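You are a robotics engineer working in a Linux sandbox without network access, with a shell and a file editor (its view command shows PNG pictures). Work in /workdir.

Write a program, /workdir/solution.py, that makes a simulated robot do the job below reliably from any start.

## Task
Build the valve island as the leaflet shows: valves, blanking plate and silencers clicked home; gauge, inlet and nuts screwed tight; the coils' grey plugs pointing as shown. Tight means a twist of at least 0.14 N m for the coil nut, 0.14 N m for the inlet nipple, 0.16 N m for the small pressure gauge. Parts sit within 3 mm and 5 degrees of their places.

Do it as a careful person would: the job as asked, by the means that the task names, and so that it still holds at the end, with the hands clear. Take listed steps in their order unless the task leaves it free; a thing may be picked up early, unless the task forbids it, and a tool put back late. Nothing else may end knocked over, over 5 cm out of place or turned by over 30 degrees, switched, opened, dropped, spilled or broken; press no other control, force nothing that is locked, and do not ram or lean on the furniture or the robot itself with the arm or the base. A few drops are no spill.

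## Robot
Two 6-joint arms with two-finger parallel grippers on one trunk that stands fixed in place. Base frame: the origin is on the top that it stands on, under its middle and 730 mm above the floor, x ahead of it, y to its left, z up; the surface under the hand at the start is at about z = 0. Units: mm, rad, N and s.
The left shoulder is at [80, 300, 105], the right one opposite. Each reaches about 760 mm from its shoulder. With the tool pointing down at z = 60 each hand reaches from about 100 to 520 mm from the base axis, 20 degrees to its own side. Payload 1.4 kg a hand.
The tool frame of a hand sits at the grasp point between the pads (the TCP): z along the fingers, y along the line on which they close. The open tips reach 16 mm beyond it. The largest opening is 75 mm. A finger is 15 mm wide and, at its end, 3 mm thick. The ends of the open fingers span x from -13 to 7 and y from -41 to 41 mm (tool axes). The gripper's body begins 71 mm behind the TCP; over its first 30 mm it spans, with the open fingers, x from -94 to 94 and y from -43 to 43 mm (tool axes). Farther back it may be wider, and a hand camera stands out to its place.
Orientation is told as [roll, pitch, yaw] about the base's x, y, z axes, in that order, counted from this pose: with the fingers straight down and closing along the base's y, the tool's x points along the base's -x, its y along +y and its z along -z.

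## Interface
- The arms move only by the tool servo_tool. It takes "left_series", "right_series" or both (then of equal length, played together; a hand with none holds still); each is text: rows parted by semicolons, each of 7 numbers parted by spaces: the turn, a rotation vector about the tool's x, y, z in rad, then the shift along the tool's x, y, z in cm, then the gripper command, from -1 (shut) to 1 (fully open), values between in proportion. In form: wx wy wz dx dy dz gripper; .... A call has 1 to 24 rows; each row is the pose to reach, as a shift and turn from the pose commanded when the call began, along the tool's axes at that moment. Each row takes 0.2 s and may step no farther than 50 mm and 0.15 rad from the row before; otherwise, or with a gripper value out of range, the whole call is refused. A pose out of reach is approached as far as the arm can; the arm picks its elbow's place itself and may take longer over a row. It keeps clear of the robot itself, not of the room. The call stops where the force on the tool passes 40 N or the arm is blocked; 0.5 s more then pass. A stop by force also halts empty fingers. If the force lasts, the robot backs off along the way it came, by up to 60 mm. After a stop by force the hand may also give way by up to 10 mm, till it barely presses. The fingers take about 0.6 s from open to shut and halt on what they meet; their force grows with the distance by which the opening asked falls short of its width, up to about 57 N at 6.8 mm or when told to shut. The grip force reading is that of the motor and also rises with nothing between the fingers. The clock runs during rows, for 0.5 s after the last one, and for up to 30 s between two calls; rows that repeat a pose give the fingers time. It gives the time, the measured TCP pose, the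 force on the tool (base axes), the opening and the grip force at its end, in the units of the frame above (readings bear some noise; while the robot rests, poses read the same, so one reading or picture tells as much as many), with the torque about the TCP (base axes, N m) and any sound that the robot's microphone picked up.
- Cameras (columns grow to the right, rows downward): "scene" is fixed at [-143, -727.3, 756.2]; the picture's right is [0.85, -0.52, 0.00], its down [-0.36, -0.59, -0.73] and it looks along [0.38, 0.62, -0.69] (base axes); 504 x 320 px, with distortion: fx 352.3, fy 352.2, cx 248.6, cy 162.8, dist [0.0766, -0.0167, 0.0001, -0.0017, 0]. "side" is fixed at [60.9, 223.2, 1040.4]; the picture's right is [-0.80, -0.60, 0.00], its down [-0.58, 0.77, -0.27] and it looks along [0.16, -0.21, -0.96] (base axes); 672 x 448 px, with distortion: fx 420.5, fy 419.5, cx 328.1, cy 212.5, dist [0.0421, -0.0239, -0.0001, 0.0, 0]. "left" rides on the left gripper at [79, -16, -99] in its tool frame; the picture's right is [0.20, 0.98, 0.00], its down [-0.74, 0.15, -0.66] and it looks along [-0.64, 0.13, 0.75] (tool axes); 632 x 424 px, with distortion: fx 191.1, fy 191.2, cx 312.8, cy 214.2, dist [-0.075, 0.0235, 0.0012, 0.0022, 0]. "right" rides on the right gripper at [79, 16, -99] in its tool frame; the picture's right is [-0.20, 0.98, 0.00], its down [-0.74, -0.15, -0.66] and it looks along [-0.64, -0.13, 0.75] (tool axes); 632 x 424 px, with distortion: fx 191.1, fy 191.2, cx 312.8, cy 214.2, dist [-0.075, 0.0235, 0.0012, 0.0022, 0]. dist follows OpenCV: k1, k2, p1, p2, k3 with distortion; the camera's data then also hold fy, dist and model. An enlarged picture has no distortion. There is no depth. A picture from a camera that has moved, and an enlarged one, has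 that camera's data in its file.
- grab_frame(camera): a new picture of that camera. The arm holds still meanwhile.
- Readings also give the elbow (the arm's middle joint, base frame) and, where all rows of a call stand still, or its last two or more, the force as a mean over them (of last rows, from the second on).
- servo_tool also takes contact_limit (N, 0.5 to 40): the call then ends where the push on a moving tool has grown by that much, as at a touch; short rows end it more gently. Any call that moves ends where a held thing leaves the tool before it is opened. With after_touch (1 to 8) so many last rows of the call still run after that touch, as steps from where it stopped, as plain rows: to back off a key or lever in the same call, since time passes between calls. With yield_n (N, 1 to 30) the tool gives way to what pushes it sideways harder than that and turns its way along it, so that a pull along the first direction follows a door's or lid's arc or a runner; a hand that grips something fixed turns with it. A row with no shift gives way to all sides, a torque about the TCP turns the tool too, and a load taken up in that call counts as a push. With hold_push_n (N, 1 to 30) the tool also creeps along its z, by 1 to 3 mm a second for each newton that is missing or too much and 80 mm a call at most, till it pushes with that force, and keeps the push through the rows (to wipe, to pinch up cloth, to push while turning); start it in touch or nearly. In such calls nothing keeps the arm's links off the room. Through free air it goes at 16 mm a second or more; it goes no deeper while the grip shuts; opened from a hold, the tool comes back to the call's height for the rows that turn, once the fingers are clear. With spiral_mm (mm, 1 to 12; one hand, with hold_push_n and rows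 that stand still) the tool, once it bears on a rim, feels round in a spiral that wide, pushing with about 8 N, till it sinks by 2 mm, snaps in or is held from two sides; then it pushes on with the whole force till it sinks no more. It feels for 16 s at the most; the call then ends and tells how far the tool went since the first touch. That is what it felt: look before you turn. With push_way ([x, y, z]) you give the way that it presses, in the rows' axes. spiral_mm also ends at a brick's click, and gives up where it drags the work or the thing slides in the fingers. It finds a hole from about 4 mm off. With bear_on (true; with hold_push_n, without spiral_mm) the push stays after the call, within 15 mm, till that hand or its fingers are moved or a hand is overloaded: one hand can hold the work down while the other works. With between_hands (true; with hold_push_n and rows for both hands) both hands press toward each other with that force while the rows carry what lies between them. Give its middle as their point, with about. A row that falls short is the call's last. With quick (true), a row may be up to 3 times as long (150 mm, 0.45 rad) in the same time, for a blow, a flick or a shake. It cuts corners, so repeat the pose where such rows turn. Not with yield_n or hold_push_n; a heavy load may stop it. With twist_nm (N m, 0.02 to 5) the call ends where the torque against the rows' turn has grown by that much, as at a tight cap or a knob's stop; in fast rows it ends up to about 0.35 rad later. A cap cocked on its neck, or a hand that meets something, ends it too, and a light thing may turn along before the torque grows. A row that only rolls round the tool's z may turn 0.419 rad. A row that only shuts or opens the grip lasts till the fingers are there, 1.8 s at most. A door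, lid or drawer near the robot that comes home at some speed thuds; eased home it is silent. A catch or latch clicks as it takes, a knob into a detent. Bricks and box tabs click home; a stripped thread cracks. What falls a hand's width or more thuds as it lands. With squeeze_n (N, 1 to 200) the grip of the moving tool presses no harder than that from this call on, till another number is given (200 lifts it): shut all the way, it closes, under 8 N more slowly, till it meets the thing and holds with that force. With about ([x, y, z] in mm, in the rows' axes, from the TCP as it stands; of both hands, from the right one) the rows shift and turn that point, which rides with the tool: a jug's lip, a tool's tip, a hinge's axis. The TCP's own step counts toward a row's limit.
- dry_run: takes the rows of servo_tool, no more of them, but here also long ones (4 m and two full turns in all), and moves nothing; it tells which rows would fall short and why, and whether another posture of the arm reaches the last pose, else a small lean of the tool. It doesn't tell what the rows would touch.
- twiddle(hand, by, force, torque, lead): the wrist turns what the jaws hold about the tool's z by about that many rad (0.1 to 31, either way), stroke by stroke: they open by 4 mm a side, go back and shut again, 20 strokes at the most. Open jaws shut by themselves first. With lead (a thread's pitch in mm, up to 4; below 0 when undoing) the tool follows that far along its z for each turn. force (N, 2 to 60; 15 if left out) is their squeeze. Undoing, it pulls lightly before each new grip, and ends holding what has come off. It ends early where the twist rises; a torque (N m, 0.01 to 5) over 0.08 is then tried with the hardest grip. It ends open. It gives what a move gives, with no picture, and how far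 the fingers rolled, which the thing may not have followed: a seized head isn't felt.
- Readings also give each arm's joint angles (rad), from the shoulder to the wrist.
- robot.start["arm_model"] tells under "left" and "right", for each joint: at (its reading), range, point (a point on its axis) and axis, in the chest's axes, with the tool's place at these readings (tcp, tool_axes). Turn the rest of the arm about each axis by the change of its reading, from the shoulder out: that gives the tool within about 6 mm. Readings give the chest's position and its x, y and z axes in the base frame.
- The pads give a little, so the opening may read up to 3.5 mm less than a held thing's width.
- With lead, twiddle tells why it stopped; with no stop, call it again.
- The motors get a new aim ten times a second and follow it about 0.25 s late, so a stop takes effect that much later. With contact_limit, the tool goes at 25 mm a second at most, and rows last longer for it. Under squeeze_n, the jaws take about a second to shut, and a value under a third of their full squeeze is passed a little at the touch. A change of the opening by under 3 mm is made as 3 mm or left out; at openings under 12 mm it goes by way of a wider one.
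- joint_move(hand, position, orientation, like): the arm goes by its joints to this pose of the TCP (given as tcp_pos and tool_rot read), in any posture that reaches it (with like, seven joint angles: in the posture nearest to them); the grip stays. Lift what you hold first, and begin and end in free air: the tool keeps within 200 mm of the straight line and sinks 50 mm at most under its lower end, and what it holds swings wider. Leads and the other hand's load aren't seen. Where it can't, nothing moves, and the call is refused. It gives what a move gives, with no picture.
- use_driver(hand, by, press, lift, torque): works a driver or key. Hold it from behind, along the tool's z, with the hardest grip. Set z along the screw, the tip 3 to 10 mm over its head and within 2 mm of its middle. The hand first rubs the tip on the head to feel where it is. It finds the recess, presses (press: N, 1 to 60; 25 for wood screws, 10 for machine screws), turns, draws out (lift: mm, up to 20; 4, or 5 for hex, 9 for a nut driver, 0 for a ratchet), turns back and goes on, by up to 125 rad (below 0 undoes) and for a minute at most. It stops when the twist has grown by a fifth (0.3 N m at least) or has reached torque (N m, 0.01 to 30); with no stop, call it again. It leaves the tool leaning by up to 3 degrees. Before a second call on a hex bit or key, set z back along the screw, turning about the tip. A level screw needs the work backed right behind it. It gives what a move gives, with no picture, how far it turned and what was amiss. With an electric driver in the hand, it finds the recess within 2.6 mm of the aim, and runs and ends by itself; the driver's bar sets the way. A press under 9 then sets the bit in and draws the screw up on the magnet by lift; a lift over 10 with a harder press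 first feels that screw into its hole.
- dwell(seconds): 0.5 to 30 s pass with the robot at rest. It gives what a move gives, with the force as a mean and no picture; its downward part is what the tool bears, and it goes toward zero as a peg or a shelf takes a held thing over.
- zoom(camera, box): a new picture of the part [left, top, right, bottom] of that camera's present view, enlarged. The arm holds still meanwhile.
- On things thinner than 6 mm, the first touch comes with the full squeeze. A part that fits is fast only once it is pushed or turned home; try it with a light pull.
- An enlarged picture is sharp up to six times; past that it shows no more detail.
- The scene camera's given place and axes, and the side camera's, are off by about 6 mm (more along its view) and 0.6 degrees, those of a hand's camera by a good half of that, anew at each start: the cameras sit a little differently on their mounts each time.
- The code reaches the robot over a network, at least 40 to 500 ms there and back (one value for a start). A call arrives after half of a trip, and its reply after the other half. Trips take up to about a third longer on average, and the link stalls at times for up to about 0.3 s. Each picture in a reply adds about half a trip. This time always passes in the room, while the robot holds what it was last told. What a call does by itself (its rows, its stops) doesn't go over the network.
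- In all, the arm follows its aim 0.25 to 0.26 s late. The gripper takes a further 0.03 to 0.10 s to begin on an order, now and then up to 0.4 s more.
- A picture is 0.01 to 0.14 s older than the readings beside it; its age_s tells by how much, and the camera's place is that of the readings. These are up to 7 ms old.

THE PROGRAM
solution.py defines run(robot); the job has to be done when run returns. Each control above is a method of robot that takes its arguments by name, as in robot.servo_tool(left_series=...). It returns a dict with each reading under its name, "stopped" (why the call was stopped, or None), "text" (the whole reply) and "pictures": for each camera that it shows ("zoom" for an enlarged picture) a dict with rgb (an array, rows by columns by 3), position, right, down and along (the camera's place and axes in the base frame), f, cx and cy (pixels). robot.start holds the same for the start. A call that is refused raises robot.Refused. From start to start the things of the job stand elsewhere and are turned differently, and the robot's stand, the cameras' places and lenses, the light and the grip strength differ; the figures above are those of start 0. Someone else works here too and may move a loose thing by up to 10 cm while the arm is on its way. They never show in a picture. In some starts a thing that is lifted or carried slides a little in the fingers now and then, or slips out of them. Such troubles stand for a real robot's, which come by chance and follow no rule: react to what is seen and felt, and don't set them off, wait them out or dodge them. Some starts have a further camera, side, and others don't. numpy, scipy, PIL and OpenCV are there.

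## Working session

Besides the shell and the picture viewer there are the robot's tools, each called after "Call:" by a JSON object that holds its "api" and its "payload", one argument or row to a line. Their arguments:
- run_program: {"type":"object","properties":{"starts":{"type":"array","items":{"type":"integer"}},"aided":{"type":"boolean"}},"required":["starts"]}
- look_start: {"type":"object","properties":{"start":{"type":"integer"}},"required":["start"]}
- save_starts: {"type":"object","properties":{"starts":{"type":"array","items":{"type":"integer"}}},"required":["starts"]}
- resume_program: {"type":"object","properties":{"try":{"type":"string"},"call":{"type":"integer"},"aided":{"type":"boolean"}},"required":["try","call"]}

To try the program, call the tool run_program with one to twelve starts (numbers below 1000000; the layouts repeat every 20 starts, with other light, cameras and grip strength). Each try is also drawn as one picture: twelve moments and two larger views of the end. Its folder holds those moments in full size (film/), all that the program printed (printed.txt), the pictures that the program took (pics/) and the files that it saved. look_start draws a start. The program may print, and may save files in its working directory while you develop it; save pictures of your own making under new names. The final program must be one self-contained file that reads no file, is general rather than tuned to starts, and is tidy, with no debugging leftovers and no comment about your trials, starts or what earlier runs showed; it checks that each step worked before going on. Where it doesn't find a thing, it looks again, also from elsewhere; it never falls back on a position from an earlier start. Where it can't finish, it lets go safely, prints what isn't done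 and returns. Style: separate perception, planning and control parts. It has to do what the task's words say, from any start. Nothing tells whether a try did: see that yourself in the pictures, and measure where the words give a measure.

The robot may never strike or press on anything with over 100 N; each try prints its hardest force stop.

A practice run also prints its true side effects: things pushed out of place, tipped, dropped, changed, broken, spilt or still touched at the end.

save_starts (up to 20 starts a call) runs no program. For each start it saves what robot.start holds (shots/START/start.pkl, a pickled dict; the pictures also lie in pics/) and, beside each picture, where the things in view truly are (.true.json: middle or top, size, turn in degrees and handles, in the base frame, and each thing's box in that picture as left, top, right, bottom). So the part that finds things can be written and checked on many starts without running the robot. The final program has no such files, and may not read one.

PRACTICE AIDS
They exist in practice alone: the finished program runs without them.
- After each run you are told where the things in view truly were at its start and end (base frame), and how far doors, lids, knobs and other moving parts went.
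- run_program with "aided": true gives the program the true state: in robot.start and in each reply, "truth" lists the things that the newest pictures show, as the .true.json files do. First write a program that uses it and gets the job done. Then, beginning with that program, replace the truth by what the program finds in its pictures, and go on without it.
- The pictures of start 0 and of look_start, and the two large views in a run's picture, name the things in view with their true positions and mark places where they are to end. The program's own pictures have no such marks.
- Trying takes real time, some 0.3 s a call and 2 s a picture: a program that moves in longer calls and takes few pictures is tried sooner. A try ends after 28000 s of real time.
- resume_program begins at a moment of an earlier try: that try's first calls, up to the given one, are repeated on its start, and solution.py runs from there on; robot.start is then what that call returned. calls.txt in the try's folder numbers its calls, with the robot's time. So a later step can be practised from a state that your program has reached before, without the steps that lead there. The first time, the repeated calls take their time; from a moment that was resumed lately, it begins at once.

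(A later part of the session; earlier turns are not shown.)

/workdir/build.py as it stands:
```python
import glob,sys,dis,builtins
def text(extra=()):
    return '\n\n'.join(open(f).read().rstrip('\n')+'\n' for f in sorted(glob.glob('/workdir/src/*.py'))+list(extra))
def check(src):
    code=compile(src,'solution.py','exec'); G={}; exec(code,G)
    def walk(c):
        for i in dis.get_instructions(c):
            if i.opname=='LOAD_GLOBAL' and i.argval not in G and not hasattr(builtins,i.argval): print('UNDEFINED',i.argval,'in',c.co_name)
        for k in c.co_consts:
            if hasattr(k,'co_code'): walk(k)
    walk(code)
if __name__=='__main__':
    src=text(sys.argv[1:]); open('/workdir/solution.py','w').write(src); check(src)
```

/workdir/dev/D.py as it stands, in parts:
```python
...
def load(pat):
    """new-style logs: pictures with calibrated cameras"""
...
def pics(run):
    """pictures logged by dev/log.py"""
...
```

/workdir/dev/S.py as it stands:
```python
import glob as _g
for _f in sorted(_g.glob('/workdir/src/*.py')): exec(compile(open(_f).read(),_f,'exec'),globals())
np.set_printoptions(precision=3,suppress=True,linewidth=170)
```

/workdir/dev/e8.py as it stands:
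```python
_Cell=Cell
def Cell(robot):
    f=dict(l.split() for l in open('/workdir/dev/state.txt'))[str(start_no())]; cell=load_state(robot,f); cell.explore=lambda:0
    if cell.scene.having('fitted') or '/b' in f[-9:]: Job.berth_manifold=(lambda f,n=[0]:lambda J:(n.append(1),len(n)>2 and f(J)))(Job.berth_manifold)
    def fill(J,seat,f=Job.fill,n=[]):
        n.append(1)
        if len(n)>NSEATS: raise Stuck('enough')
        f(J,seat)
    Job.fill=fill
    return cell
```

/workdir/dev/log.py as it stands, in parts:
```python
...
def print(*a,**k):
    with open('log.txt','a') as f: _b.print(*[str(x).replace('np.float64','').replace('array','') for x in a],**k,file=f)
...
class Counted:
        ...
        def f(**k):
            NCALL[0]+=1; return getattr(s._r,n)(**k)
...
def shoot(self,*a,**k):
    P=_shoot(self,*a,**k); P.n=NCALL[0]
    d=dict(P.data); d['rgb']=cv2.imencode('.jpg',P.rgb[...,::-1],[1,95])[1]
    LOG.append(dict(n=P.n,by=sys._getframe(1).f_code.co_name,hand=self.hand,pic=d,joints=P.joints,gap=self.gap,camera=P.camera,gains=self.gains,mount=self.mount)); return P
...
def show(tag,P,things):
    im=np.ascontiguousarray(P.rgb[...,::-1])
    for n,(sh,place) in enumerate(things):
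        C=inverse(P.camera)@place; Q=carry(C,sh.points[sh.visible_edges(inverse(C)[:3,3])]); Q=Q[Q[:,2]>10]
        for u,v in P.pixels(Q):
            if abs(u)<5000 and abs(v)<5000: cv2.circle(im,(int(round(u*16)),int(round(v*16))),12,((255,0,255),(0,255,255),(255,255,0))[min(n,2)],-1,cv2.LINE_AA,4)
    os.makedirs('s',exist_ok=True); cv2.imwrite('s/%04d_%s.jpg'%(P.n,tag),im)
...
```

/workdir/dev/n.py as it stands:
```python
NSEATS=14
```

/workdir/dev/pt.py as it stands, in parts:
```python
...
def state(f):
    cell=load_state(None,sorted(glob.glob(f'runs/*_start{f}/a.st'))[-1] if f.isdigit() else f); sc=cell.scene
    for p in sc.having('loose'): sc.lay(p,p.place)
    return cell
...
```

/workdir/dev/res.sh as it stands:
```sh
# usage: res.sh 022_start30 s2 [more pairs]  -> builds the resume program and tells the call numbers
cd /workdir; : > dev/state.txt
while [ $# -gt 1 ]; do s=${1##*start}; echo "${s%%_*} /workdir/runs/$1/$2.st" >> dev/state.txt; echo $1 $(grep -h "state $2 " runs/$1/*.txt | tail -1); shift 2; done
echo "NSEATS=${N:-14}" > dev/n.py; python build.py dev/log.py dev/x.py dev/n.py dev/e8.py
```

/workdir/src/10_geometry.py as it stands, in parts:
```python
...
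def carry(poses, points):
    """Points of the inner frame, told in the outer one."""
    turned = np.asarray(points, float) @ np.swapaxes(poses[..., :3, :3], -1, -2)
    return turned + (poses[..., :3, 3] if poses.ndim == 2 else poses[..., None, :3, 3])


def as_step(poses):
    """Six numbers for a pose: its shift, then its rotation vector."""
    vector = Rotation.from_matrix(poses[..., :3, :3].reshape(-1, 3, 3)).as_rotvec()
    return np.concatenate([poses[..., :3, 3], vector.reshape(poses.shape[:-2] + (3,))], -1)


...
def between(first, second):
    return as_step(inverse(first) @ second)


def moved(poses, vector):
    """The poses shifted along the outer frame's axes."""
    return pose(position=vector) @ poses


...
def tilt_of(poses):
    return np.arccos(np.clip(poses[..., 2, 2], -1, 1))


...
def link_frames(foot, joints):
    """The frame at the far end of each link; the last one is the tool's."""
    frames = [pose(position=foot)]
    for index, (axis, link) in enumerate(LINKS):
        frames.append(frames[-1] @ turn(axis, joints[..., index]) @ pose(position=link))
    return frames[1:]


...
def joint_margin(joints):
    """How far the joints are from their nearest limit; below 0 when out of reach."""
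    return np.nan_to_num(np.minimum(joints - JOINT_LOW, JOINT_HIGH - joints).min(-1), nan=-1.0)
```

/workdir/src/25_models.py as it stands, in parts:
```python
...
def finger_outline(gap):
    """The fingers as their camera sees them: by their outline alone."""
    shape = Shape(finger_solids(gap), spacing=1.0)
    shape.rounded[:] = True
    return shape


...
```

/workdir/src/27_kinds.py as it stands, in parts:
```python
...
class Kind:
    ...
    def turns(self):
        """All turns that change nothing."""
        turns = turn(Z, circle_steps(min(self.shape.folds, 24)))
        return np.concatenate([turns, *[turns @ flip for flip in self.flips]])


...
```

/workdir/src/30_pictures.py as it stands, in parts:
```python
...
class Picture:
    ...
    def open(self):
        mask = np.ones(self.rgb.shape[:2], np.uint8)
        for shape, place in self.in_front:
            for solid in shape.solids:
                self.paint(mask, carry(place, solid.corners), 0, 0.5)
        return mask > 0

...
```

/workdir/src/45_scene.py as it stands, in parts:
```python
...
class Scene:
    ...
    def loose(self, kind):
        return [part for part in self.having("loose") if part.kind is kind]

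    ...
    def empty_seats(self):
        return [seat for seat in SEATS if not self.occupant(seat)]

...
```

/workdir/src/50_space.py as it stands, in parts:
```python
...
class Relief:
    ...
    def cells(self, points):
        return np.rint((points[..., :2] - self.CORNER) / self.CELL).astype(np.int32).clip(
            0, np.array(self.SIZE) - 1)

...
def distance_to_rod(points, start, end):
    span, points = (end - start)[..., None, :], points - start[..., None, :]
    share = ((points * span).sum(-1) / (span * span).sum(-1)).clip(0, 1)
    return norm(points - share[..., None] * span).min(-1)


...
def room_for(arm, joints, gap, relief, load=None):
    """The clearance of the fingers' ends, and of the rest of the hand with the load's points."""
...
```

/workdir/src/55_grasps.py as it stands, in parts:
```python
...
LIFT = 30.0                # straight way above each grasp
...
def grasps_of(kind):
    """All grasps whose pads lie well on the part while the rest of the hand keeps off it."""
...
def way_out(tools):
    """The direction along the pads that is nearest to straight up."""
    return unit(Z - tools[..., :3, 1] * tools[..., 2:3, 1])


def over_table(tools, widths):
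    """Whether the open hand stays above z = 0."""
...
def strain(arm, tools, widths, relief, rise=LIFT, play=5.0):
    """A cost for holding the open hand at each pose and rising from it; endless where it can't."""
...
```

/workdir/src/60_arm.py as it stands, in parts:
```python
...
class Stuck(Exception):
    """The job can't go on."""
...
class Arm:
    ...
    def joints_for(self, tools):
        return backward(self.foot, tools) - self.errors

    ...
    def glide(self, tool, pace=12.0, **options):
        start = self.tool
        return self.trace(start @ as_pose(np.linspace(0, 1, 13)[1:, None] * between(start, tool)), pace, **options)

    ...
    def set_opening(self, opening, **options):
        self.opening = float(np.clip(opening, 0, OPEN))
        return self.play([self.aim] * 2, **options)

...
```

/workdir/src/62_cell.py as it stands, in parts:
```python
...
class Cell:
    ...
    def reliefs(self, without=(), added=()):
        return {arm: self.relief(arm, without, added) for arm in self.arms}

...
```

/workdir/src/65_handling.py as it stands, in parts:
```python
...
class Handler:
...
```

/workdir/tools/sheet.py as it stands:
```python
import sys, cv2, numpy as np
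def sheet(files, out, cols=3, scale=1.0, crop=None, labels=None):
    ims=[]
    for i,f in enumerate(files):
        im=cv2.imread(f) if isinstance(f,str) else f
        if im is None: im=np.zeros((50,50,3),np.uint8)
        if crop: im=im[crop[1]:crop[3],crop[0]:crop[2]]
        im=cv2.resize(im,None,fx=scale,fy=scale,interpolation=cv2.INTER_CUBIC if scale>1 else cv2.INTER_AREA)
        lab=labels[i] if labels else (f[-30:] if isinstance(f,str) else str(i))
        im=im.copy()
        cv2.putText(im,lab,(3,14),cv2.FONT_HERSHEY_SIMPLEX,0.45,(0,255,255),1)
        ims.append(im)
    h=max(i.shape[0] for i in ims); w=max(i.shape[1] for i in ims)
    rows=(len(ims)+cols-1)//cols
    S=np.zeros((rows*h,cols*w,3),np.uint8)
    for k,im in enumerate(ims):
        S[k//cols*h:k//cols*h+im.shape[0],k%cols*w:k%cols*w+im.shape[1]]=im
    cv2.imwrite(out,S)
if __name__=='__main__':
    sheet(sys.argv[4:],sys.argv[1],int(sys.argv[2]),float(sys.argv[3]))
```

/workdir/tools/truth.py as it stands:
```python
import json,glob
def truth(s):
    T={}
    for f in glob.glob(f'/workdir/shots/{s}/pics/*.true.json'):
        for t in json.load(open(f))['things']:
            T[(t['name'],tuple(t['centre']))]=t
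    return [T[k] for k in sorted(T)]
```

View /tmp/v.png

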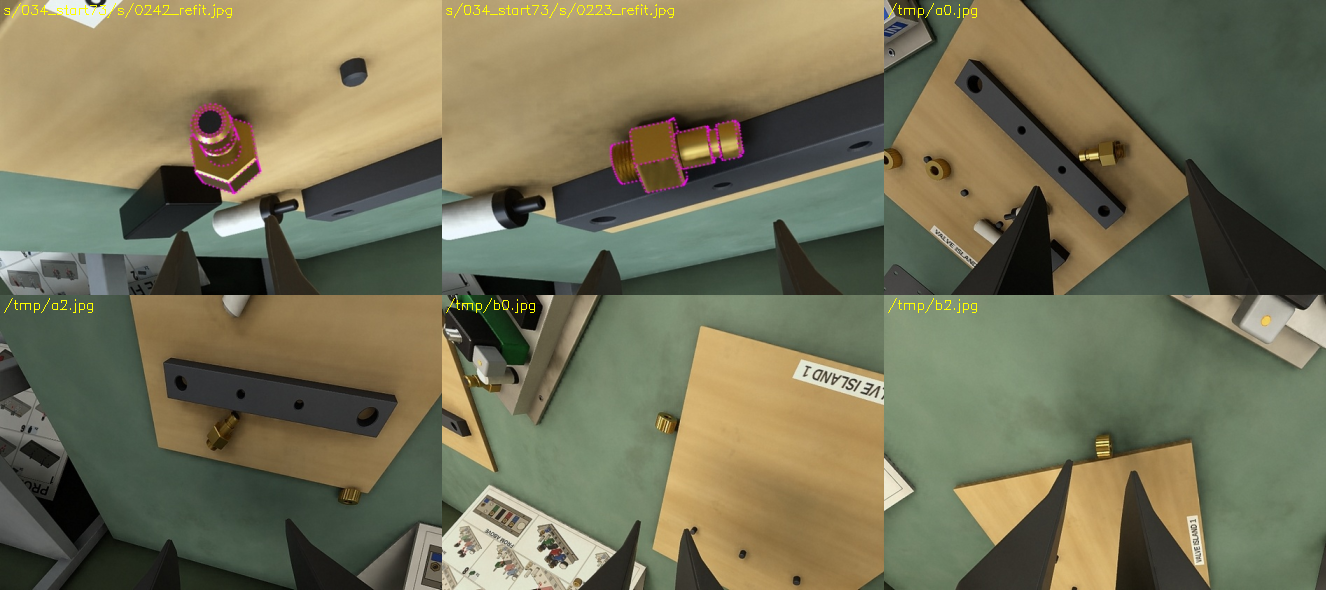

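```bash
cd /workdir && cat > dev/e9.py <<'E'
def close_on(self,move,place):
    arm,tool=move.arm,place@move.grasp
    print('grasp',as_step(move.grasp),np.degrees(tilt_of(place)),'place',place[:3,3],'laid',move.part.place[:3,3],'play',move.play, 'q',arm.joints_for(tool))
    arm.glide(moved(tool, min(LIFT, arm.tool[2, 3] - tool[2, 3] - 3) * way_out(tool)))
    arm.glide(tool); print('err',between(tool,arm.tool),arm.force)
    P=arm.shoot(move.part.centre,35); show('open',P,[(move.part.shape,place),(finger_outline(arm.gap),arm.tool)])
    arm.set_opening(0, squeeze_n=200); print(arm.gap,between(tool,arm.tool))
    P=arm.shoot(move.part.centre,35); show('shut',P,[(move.part.shape,place),(finger_outline(arm.gap),arm.tool)])
    raise Stuck('x')
Handler.close_on=close_on
E
bash dev/res.sh 034_start73 m238; python build.py dev/log.py dev/x.py dev/n.py dev/e8.py dev/e9.py
```

```text
034_start73 state m238 call 238
```

Call:
{"api": "resume_program", "payload": {
  "try": "runs/034_start73",
  "call": 238
}}

```text
start 73: the program ran to its end; ended at 513 s after 14 calls; force stops 0; side effects: none; picture: runs/035_start73/film.png
truly, at the start (base frame, mm): valve manifold middle [224.0, -122.0, 20.0], turned 175.0 degrees; solenoid coil middle [381.0, 246.0, 23.0], turned -116.0 degrees; solenoid coil middle [357.0, 139.0, 23.0], turned -179.0 degrees; solenoid coil middle [316.0, 252.0, 23.0], turned 97.0 degrees; blue valve middle [249.0, 64.0, 22.0], turned -4.0 degrees; coil nut middle [161.0, -397.0, 15.0], turned -24.0 degrees; red valve middle [171.0, 209.0, 22.0], turned -147.0 degrees; coil nut middle [221.0, -368.0, 15.0], turned -152.0 degrees; green valve middle [235.0, 162.0, 43.0], turned -93.0 degrees; coil nut middle [384.0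, -357.0, 15.0], turned 82.0 degrees; blanking plate middle [240.0, -581.0, 17.0], turned -158.0 degrees; silencer middle [302.0, -576.0, 17.0], turned -175.0 degrees; silencer middle [320.0, -315.0, 10.0], turned 176.0 degrees; inlet nipple middle [293.0, -488.0, 19.0], turned 169.0 degrees; small pressure gauge middle [374.0, -444.0, 27.0], turned -56.0 degrees; fittings board middle [264.0, -460.0, 13.0], turned -87.0 degrees
truly, at the end (base frame, mm): valve manifold middle [243.0, -56.0, 20.0], turned -175.0 degrees; solenoid coil middle [381.0, 246.0, 23.0], turned -116.0 degrees; solenoid coil middle [357.0, 139.0, 23.0], turned -179.0 degrees; solenoid coil middle [316.0, 252.0, 23.0], turned 97.0 degrees; blue valve middle [249.0, 64.0, 22.0], turned -4.0 degrees; coil nut middle [161.0, -397.0, 15.0], turned -24.0 degrees; red valve middle [171.0, 209.0, 22.0], turned -147.0 degrees; coil nut middle [221.0, -368.0, 15.0], turned -152.0 degrees; green valve middle [235.0, 162.0, 43.0], turned -93.0 degrees; coil nut middle [384.0, -358.0, 15.0], turned 82.0 degrees; blanking plate middle [240.0, -581.0, 17.0], turned -158.0 degrees; silencer middle [302.0, -576.0, 17.0], turned -175.0 degrees; silencer middle [321.0, -315.0, 10.0], turned 175.0 degrees; inlet nipple middle [207.0, -520.0, 19.0], turned -120.0 degrees; small pressure gauge middle [364.0, -46.0, 42.0], turned 72.0 degrees; black hose middle [261.0, 347.0, 4.0]
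```

```bash
cd /workdir && cat runs/035_start73/log.txt | cut -c1-250; python tools/sheet.py /tmp/v.png 3 0.7 runs/035_start73/s/*.jpg
```

```text
[238 t172] inlet nipple r stage [ 180. -560.    9.] c10 w11 [45. 45.] [ 210. -520.   19.]
grasp [ 8.84  0.   45.84 -0.   -2.36 -0.  ] 90.00000000000001 place [ 225.03 -528.02   19.53] laid [ 225.03 -528.02   18.97] play 5.0 q [-1.21 -0.48  2.71  0.29 -0.45 -0.53]
err [-17.55   1.22 -18.7    0.     0.     0.  ] [-1.   0.4 -0.1]
0.0 [-17.35   0.88 -18.74   0.     0.     0.  ]
Not done: x. Still to be fitted: inlet nipple, silencer, silencer, blue valve, red valve, blanking plate, green valve, coil, coil, coil, coil nut, coil nut, coil nut.
    refit 0.85 0.82 d1.1 gap0.0
END 252 t 181 cpu 7 mb 307
```

View /tmp/v.png

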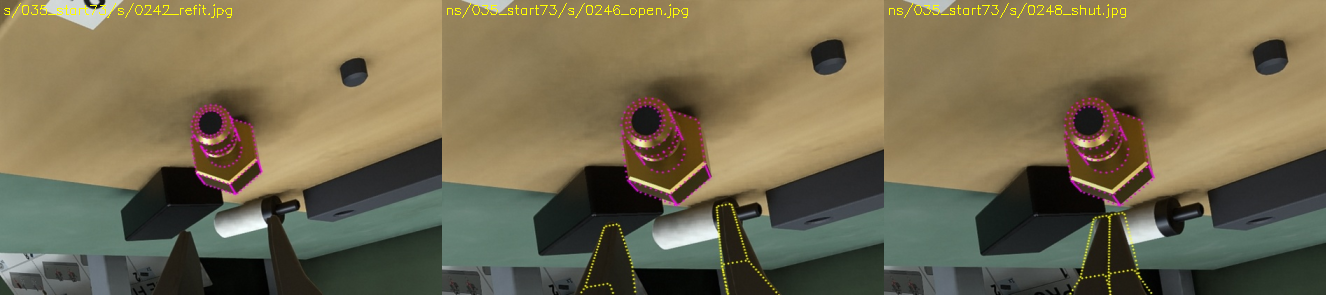

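```bash
cd /workdir && cat > dev/e9.py <<'E'
def close_on(self,move,place):
    arm,tool=move.arm,place@move.grasp
    print(arm.joints,arm.aim,arm.reply['text'][:900])
    arm.glide(moved(tool, min(LIFT, arm.tool[2, 3] - tool[2, 3] - 3) * way_out(tool))); print(arm.joints,arm.aim)
    arm.glide(tool); print('err',between(tool,arm.tool),arm.force,arm.joints,arm.aim,arm.reply['text'][:1200])
    print([f[:3,3].round() for f in link_frames(arm.foot,arm.joints)],self.scene.table.place[:3,3])
    r=arm.robot.grab_frame(camera='scene'); cv2.imwrite('scene.png',r['pictures']['scene']['rgb'][...,::-1])
    raise Stuck('x')
Handler.close_on=close_on
E
python build.py dev/log.py dev/x.py dev/n.py dev/e8.py dev/e9.py
```

```text
(no output)
```

Call:
{"api": "resume_program", "payload": {
  "try": "runs/034_start73",
  "call": 238
}}

```text
start 73: the program ran to its end; ended at 508 s after 9 calls; force stops 0; side effects: none; picture: runs/036_start73/film.png
truly, at the start (base frame, mm): valve manifold middle [224.0, -122.0, 20.0], turned 175.0 degrees; solenoid coil middle [381.0, 246.0, 23.0], turned -116.0 degrees; solenoid coil middle [357.0, 139.0, 23.0], turned -179.0 degrees; solenoid coil middle [316.0, 252.0, 23.0], turned 97.0 degrees; blue valve middle [249.0, 64.0, 22.0], turned -4.0 degrees; coil nut middle [161.0, -397.0, 15.0], turned -24.0 degrees; red valve middle [171.0, 209.0, 22.0], turned -147.0 degrees; coil nut middle [221.0, -368.0, 15.0], turned -152.0 degrees; green valve middle [235.0, 162.0, 43.0], turned -93.0 degrees; coil nut middle [384.0, -357.0, 15.0], turned 82.0 degrees; blanking plate middle [240.0, -581.0, 17.0], turned -158.0 degrees; silencer middle [302.0, -576.0, 17.0], turned -175.0 degrees; silencer middle [320.0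, -315.0, 10.0], turned 176.0 degrees; inlet nipple middle [293.0, -488.0, 19.0], turned 169.0 degrees; small pressure gauge middle [374.0, -444.0, 27.0], turned -56.0 degrees; fittings board middle [264.0, -460.0, 13.0], turned -87.0 degrees
truly, at the end (base frame, mm): valve manifold middle [243.0, -56.0, 20.0], turned -175.0 degrees; solenoid coil middle [381.0, 246.0, 23.0], turned -116.0 degrees; solenoid coil middle [357.0, 139.0, 23.0], turned -179.0 degrees; solenoid coil middle [316.0, 252.0, 23.0], turned 97.0 degrees; blue valve middle [249.0, 64.0, 22.0], turned -4.0 degrees; coil nut middle [161.0, -397.0, 15.0], turned -24.0 degrees; red valve middle [171.0, 209.0, 22.0], turned -147.0 degrees; coil nut middle [221.0, -368.0, 15.0], turned -152.0 degrees; green valve middle [235.0, 162.0, 43.0], turned -93.0 degrees; coil nut middle [384.0, -358.0, 15.0], turned 82.0 degrees; blanking plate middle [240.0, -581.0, 17.0], turned -158.0 degrees; silencer middle [302.0, -576.0, 17.0], turned -175.0 degrees; silencer middle [321.0, -315.0, 10.0], turned 175.0 degrees; inlet nipple middle [207.0, -520.0, 19.0], turned -120.0 degrees; small pressure gauge middle [364.0, -46.0, 42.0], turned 72.0 degrees; black hose middle [261.0, 347.0, 4.0]
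```

```bash
cd /workdir && grep -v "^left\|^chest" runs/036_start73/log.txt | cut -c1-300
```

```text
[238 t6] inlet nipple r stage [ 180. -560.    9.] c10 w11 [45. 45.] [ 210. -520.   19.]
[-1.22 -0.53  2.61  0.45 -0.46 -0.54] [-1.21 -0.53  2.61  0.45 -0.45 -0.53] time_s: 500.2
right_tcp_pos: [191.3, -501.7, 55.2]
right_tool_rot: [0.017, -0.752, -0.539]
right_contact_force: [0.1, 1.1, 0.3]
right_moment: [0.01, -0.02, -0.03]
right_finger_gap: 21.8
right_grip_force: 0.0
right_joint angles: [-1.216, -0.531, 0.0, 2.606, 0.447, 1.114, -0.536]
right_elbow: [21.1, -192.9, 333.2]
[-1.21 -0.53  2.62  0.44 -0.45 -0.53] [-1.21 -0.53  2.62  0.44 -0.44 -0.52]
err [-15.79   1.55 -17.92  -0.     0.01   0.01] [ 0.   0.7 -0.1] [-1.21 -0.52  2.63  0.43 -0.45 -0.53] [-1.21 -0.52  2.63  0.43 -0.45 -0.53] time_s: 504.2
right_tcp_pos: [189.6, -498.1, 47.6]
right_tool_rot: [0.03, -0.736, -0.555]
right_contact_force: [0.0, 0.7, -0.1]
right_moment: [0.02, -0.01, -0.01]
right_finger_gap: 21.8
right_grip_force: 0.0
right_joint angles: [-1.215, -0.525, 0.0, 2.627, 0.435, 1.121, -0.527]
right_elbow: [21.0, -194.1, 333.0]
[([  58., -316.,  102.]), ([  11., -192.,  330.]), ([  96., -419.,  258.]), ([ 110., -458.,  197.]), ([ 110., -458.,  197.]), ([ 180., -495.,   44.])] [ 633.63 -109.64    0.  ]
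Not done: x. Still to be fitted: inlet nipple, silencer, silencer, blue valve, red valve, blanking plate, green valve, coil, coil, coil, coil nut, coil nut, coil nut.
    refit 0.85 0.81 d1.2
END 247 t 13 cpu 7 mb 307
```

```bash
cd /workdir && cat > /tmp/t6.py <<'E'
import sys,glob; sys.path[:0]=['dev']
from D import *
np.set_printoptions(precision=0,suppress=True,linewidth=200)
def feats(q,side):
    q=np.array(q)*[0,1,1,1,1,1]; fr=link_frames(np.zeros(3),q); sh,el,wr,kn=(f[...,:3,3] for f in fr[:4]); T=fr[-1]
    P=np.concatenate([carry(T,[[80,-16*side,-103],[-44,0,-70],[-44,0,-130],[0,0,0],[-94,0,-60]]),np.stack([kn,kn-60*fr[3][...,:3,0],wr],-2)],-2)
    return P,np.stack([distance_to_rod(P[...,i:i+1,:],a,b) for a,b in ((0*sh,sh),(sh,el),(el,wr)) for i in range(8)],-1)
for q,s in (([1.61,-0.16,2.46,1.16,0.5,-0.82],1),([1.87,-0.5,2.77,0.62,0.73,-1.87],-1),([-1.21,-0.525,2.627,0.435,-0.45,-0.527],-1),([-1.21,-0.48,2.71,0.29,-0.45,-0.53],-1)):
    P,f=feats([q],s); print(P[0].tolist().__len__(),P[0,0],f[0])
F=[];Q=[]
for f in glob.glob('runs/0[23][0458]_start*/pics.pkl'):
    L=pickle.load(open(f,'rb'))
    for h,s in (('left',1),('right',-1)):
        q=np.array([p['joints'] for p in L if p['hand']==h]); len(q) and (F.append(feats(q,s)[1]),Q.append(q))
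F=np.vstack(F); Q=np.vstack(Q); print(len(F)); print(np.percentile(F,[0,.1,.5,2],0))
np.set_printoptions(precision=2)
print(Q[np.argsort(F[:,0])[:8]]); print(Q[np.argsort(Q[:,3])[:8]]); print(Q[np.argsort(Q[:,1])[:4]])
E
python /tmp/t6.py; sed -n 243,247p runs/034_start73/calls.txt; cp runs/036_start73/scene.png /tmp/v.png; python -c "
import cv2; im=cv2.imread('/tmp/v.png'); cv2.imwrite('/tmp/v.png',cv2.resize(im,None,fx=1.6,fy=1.6))"
```

```text
8 [ 106. -119.  193.] [172. 139. 154. 143. 162. 173. 221. 230. 155. 139. 153. 146. 162. 167. 220. 201. 151. 165. 107. 233. 189.  74.  95.   0.]
8 [ 150. -134.  192.] [206. 152. 129. 214. 145. 127. 187. 156. 206. 152. 129. 214. 150. 127. 187. 145. 141. 159. 104. 222. 189.  74.  95.   0.]
8 [121. -16.  70.] [107. 206. 184. 224. 250. 179. 239. 191. 108. 206. 184. 225. 250. 179. 239. 173. 191. 166. 108. 242. 178.  74.  95.   0.]
8 [124. -17.  46.] [114. 206. 177. 231. 247. 168. 227. 171. 120. 206. 177. 234. 247. 168. 227. 157. 192. 166. 108. 242. 178.  74.  95.   0.]
5089
[[ 92. 136. 141. 124. 123. 143. 201. 154.  83. 136. 141. 124. 123. 143. 201. 144. 110. 149.  98. 206. 150.  72.  95.   0.]
 [106. 140. 145. 130. 130. 155. 210. 178.  86. 140. 145. 130. 130. 153. 210. 163. 111. 150.  99. 208. 152.  72.  95.   0.]
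 [110. 154. 162. 142. 146. 172. 225. 195. 101. 153. 160. 142. 146. 169. 224. 176. 111. 153. 100. 212. 159.  73.  95.   0.]
 [152. 176. 182. 174. 172. 186. 243. 219. 120. 176. 179. 174. 172. 183. 241. 194. 115. 156. 102. 217. 168.  73.  95.   0.]]
[[-0.23 -0.54  2.57  0.51  0.04  0.07]
 [ 0.5  -0.25  2.25  1.03  0.09  0.38]
 [-0.5  -0.56  2.65  0.38 -0.34 -0.39]
 [ 0.54 -0.19  2.23  1.04  0.   -0.34]
 [ 0.97 -0.56  2.27  0.86 -0.06 -0.16]
 [-1.21 -0.54  2.61  0.46 -0.45 -0.52]
 [ 0.48 -0.11  2.19  1.09 -0.04 -0.13]
 [-1.22 -0.55  2.61  0.46 -0.45 -0.52]]
[[-0.72  0.14  2.35 -0.41 -0.49  1.1 ]
 [-1.43  0.01  2.38 -0.29 -0.34 -0.17]
 [-1.36  0.18  2.2  -0.22 -0.28 -0.17]
 [-1.34  0.27  2.09 -0.14 -0.23 -0.2 ]
 [ 0.5   0.05  2.33 -0.13  0.37  0.35]
 [-1.37  0.23  2.12 -0.13 -0.28 -0.17]
 [-0.82 -0.32  2.65 -0.09 -0.24 -0.17]
 [-1.36  0.26  2.11 -0.09 -0.27 -0.22]]
[[-0.63 -1.16  2.49  1.    0.07 -1.31]
 [ 0.33 -1.13  2.49  1.04 -0.3   1.09]
 [ 0.09 -1.06  2.49  1.13 -0.47  1.44]
 [-0.89 -1.06  2.41  1.07  0.3   1.89]]
243 500.1 s servo_tool
244 501.2 s servo_tool
245 502.1 s joint_move
246 503.5 s servo_tool
247 504.8 s servo_tool
```

View /tmp/v.png

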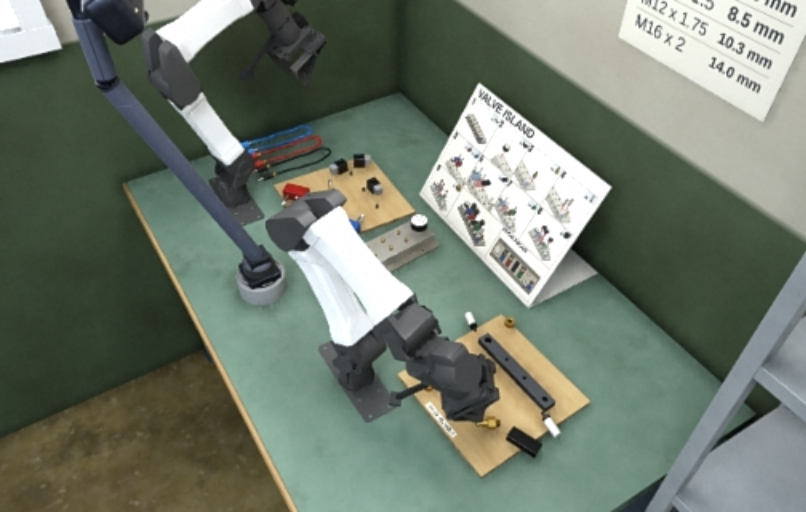

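```bash
cd /workdir && tail -3 runs/034_start77/states.txt runs/034_start75/states.txt; grep -n "m2[0-9][0-9]\|s0" runs/034_start72/states.txt | head -3; cat > /tmp/t7.py <<'E'
import sys; sys.path[:0]=['dev']
from pt import *
np.set_printoptions(precision=1,suppress=True,linewidth=200)
for f in sys.argv[1:]:
    cell=state(f); sc=cell.scene; seat=sc.empty_seats()[0]
    for part in sc.loose(seat.kind):
        print(f,part.kind.name,part.centre,part.place[:3,2])
        G=grasps_of(part.kind); tools=(part.place@part.kind.turns[:,None]@G.tools).reshape(-1,4,4); W=np.tile(G.widths,len(part.kind.turns))
        for arm,relief in cell.reliefs([part]).items():
            for play in (5,2.5,1):
                c=strain(arm,tools,W,relief,play=play); ok=np.isfinite(c)
                print('  ',arm.hand,play,ok.sum(),Counter(zip(W[ok].tolist(),np.degrees(np.pi-tilt_of(tools[ok])).round(-1).tolist())).most_common(8))
E
python /tmp/t7.py runs/034_start77/$(tail -1 runs/034_start77/states.txt | cut -d' ' -f2).st runs/034_start75/$(tail -1 runs/034_start75/states.txt | cut -d' ' -f2).st runs/034_start72/s0.st
```

```text
3:state s0 call 232
runs/034_start77/b1610.st coil nut [295.4 130.8  10.2] [ 1.  -0.2 -0. ]
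   left 5 1016 [((11.6, 20.0), 336), ((11.6, 10.0), 240), ((11.6, 0.0), 144), ((11.6, 40.0), 102), ((11.6, 30.0), 96), ((11.6, 50.0), 90), ((20.45, 20.0), 8)]
   left 2.5 1012 [((11.6, 20.0), 336), ((11.6, 10.0), 240), ((11.6, 0.0), 144), ((11.6, 40.0), 102), ((11.6, 30.0), 96), ((11.6, 50.0), 90), ((20.45, 20.0), 4)]
   left 1 1008 [((11.6, 20.0), 336), ((11.6, 10.0), 240), ((11.6, 0.0), 144), ((11.6, 40.0), 102), ((11.6, 30.0), 96), ((11.6, 50.0), 90)]
   right 5 256 [((11.6, 20.0), 144), ((11.6, 30.0), 48), ((11.6, 40.0), 48), ((20.45, 20.0), 16)]
   right 2.5 392 [((11.6, 20.0), 192), ((11.6, 30.0), 96), ((11.6, 40.0), 96), ((20.45, 20.0), 8)]
   right 1 384 [((11.6, 20.0), 192), ((11.6, 30.0), 96), ((11.6, 40.0), 96)]
runs/034_start75/b382.st inlet nipple [ 408.7 -297.8   19. ] [-0.8  0.6  0. ]
   left 5 0 []
   left 2.5 0 []
   left 1 0 []
   right 5 0 []
   right 2.5 0 []
   right 1 0 []
runs/034_start72/s0.st inlet nipple [ 391.1 -342.6   19. ] [0.3 1.  0. ]
   left 5 0 []
   left 2.5 0 []
   left 1 0 []
   right 5 0 []
   right 2.5 0 []
   right 1 1 [((41.6, 50.0), 1)]tail: option used in invalid context -- 3
```

```bash
cd /workdir && cat > /tmp/t8.py <<'E'
import sys; sys.path[:0]=['dev']
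from pt import *
np.set_printoptions(precision=1,suppress=True,linewidth=200)
ims=[]
for f in sys.argv[1:]:
    cell=state(f); sc=cell.scene; seat=sc.empty_seats()[0]
    for part in sc.loose(seat.kind):
        G=grasps_of(part.kind); tools=(part.place@part.kind.turns[:,None]@G.tools).reshape(-1,4,4); W=np.tile(G.widths,len(part.kind.turns))
        arm=cell.arms[1]; relief=cell.relief(arm,[part]); q=arm.joints_for(tools)
        ok=over_table(moved(tools,-9*Z),W); print(len(tools),'over board',Counter(W[ok].tolist())); ok&=joint_margin(q)>.03; print(' reach',Counter(W[ok].tolist()))
        for w in np.unique(W[ok]):
            k=ok&(W==w); e,r=room_for(arm,q[k],w+5,relief); print('  ',w,np.sort(np.minimum(e,r-1.3))[-6:],e.max(),r.max())
        R=cell.relief(arm); c=R.cells(part.centre); H=R.layers[0].reshape(R.SIZE)[c[0]-40:c[0]+40,c[1]-40:c[1]+40][::-1,::-1]
        ims.append(cv2.applyColorMap(cv2.resize((H*7).clip(0,255).astype(np.uint8),None,fx=4,fy=4,interpolation=0),cv2.COLORMAP_VIRIDIS))
cv2.imwrite('/tmp/v.png',np.hstack(ims))
E
python /tmp/t8.py runs/034_start75/b382.st runs/034_start72/s0.st
```

```text
8424 over board Counter({41.6: 460, 11.3: 116})
 reach Counter({41.6: 300, 11.3: 26})
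   11.3 [-9.5 -9.5 -9.2 -9.2 -4.2 -4.2] 0.0 21.0
   41.6 [-6.6 -6.5 -6.3 -6.1 -6.1 -5.8] -5.827478702226898 21.0
8424 over board Counter({41.6: 460, 11.3: 116})
 reach Counter({41.6: 204, 11.3: 106})
   11.3 [-6.3 -6.3 -6.3 -6.3 -6.2 -6.2] -6.155332605197383 21.0
   41.6 [0. 0. 0. 0. 0. 0.] 0.0 21.0
```

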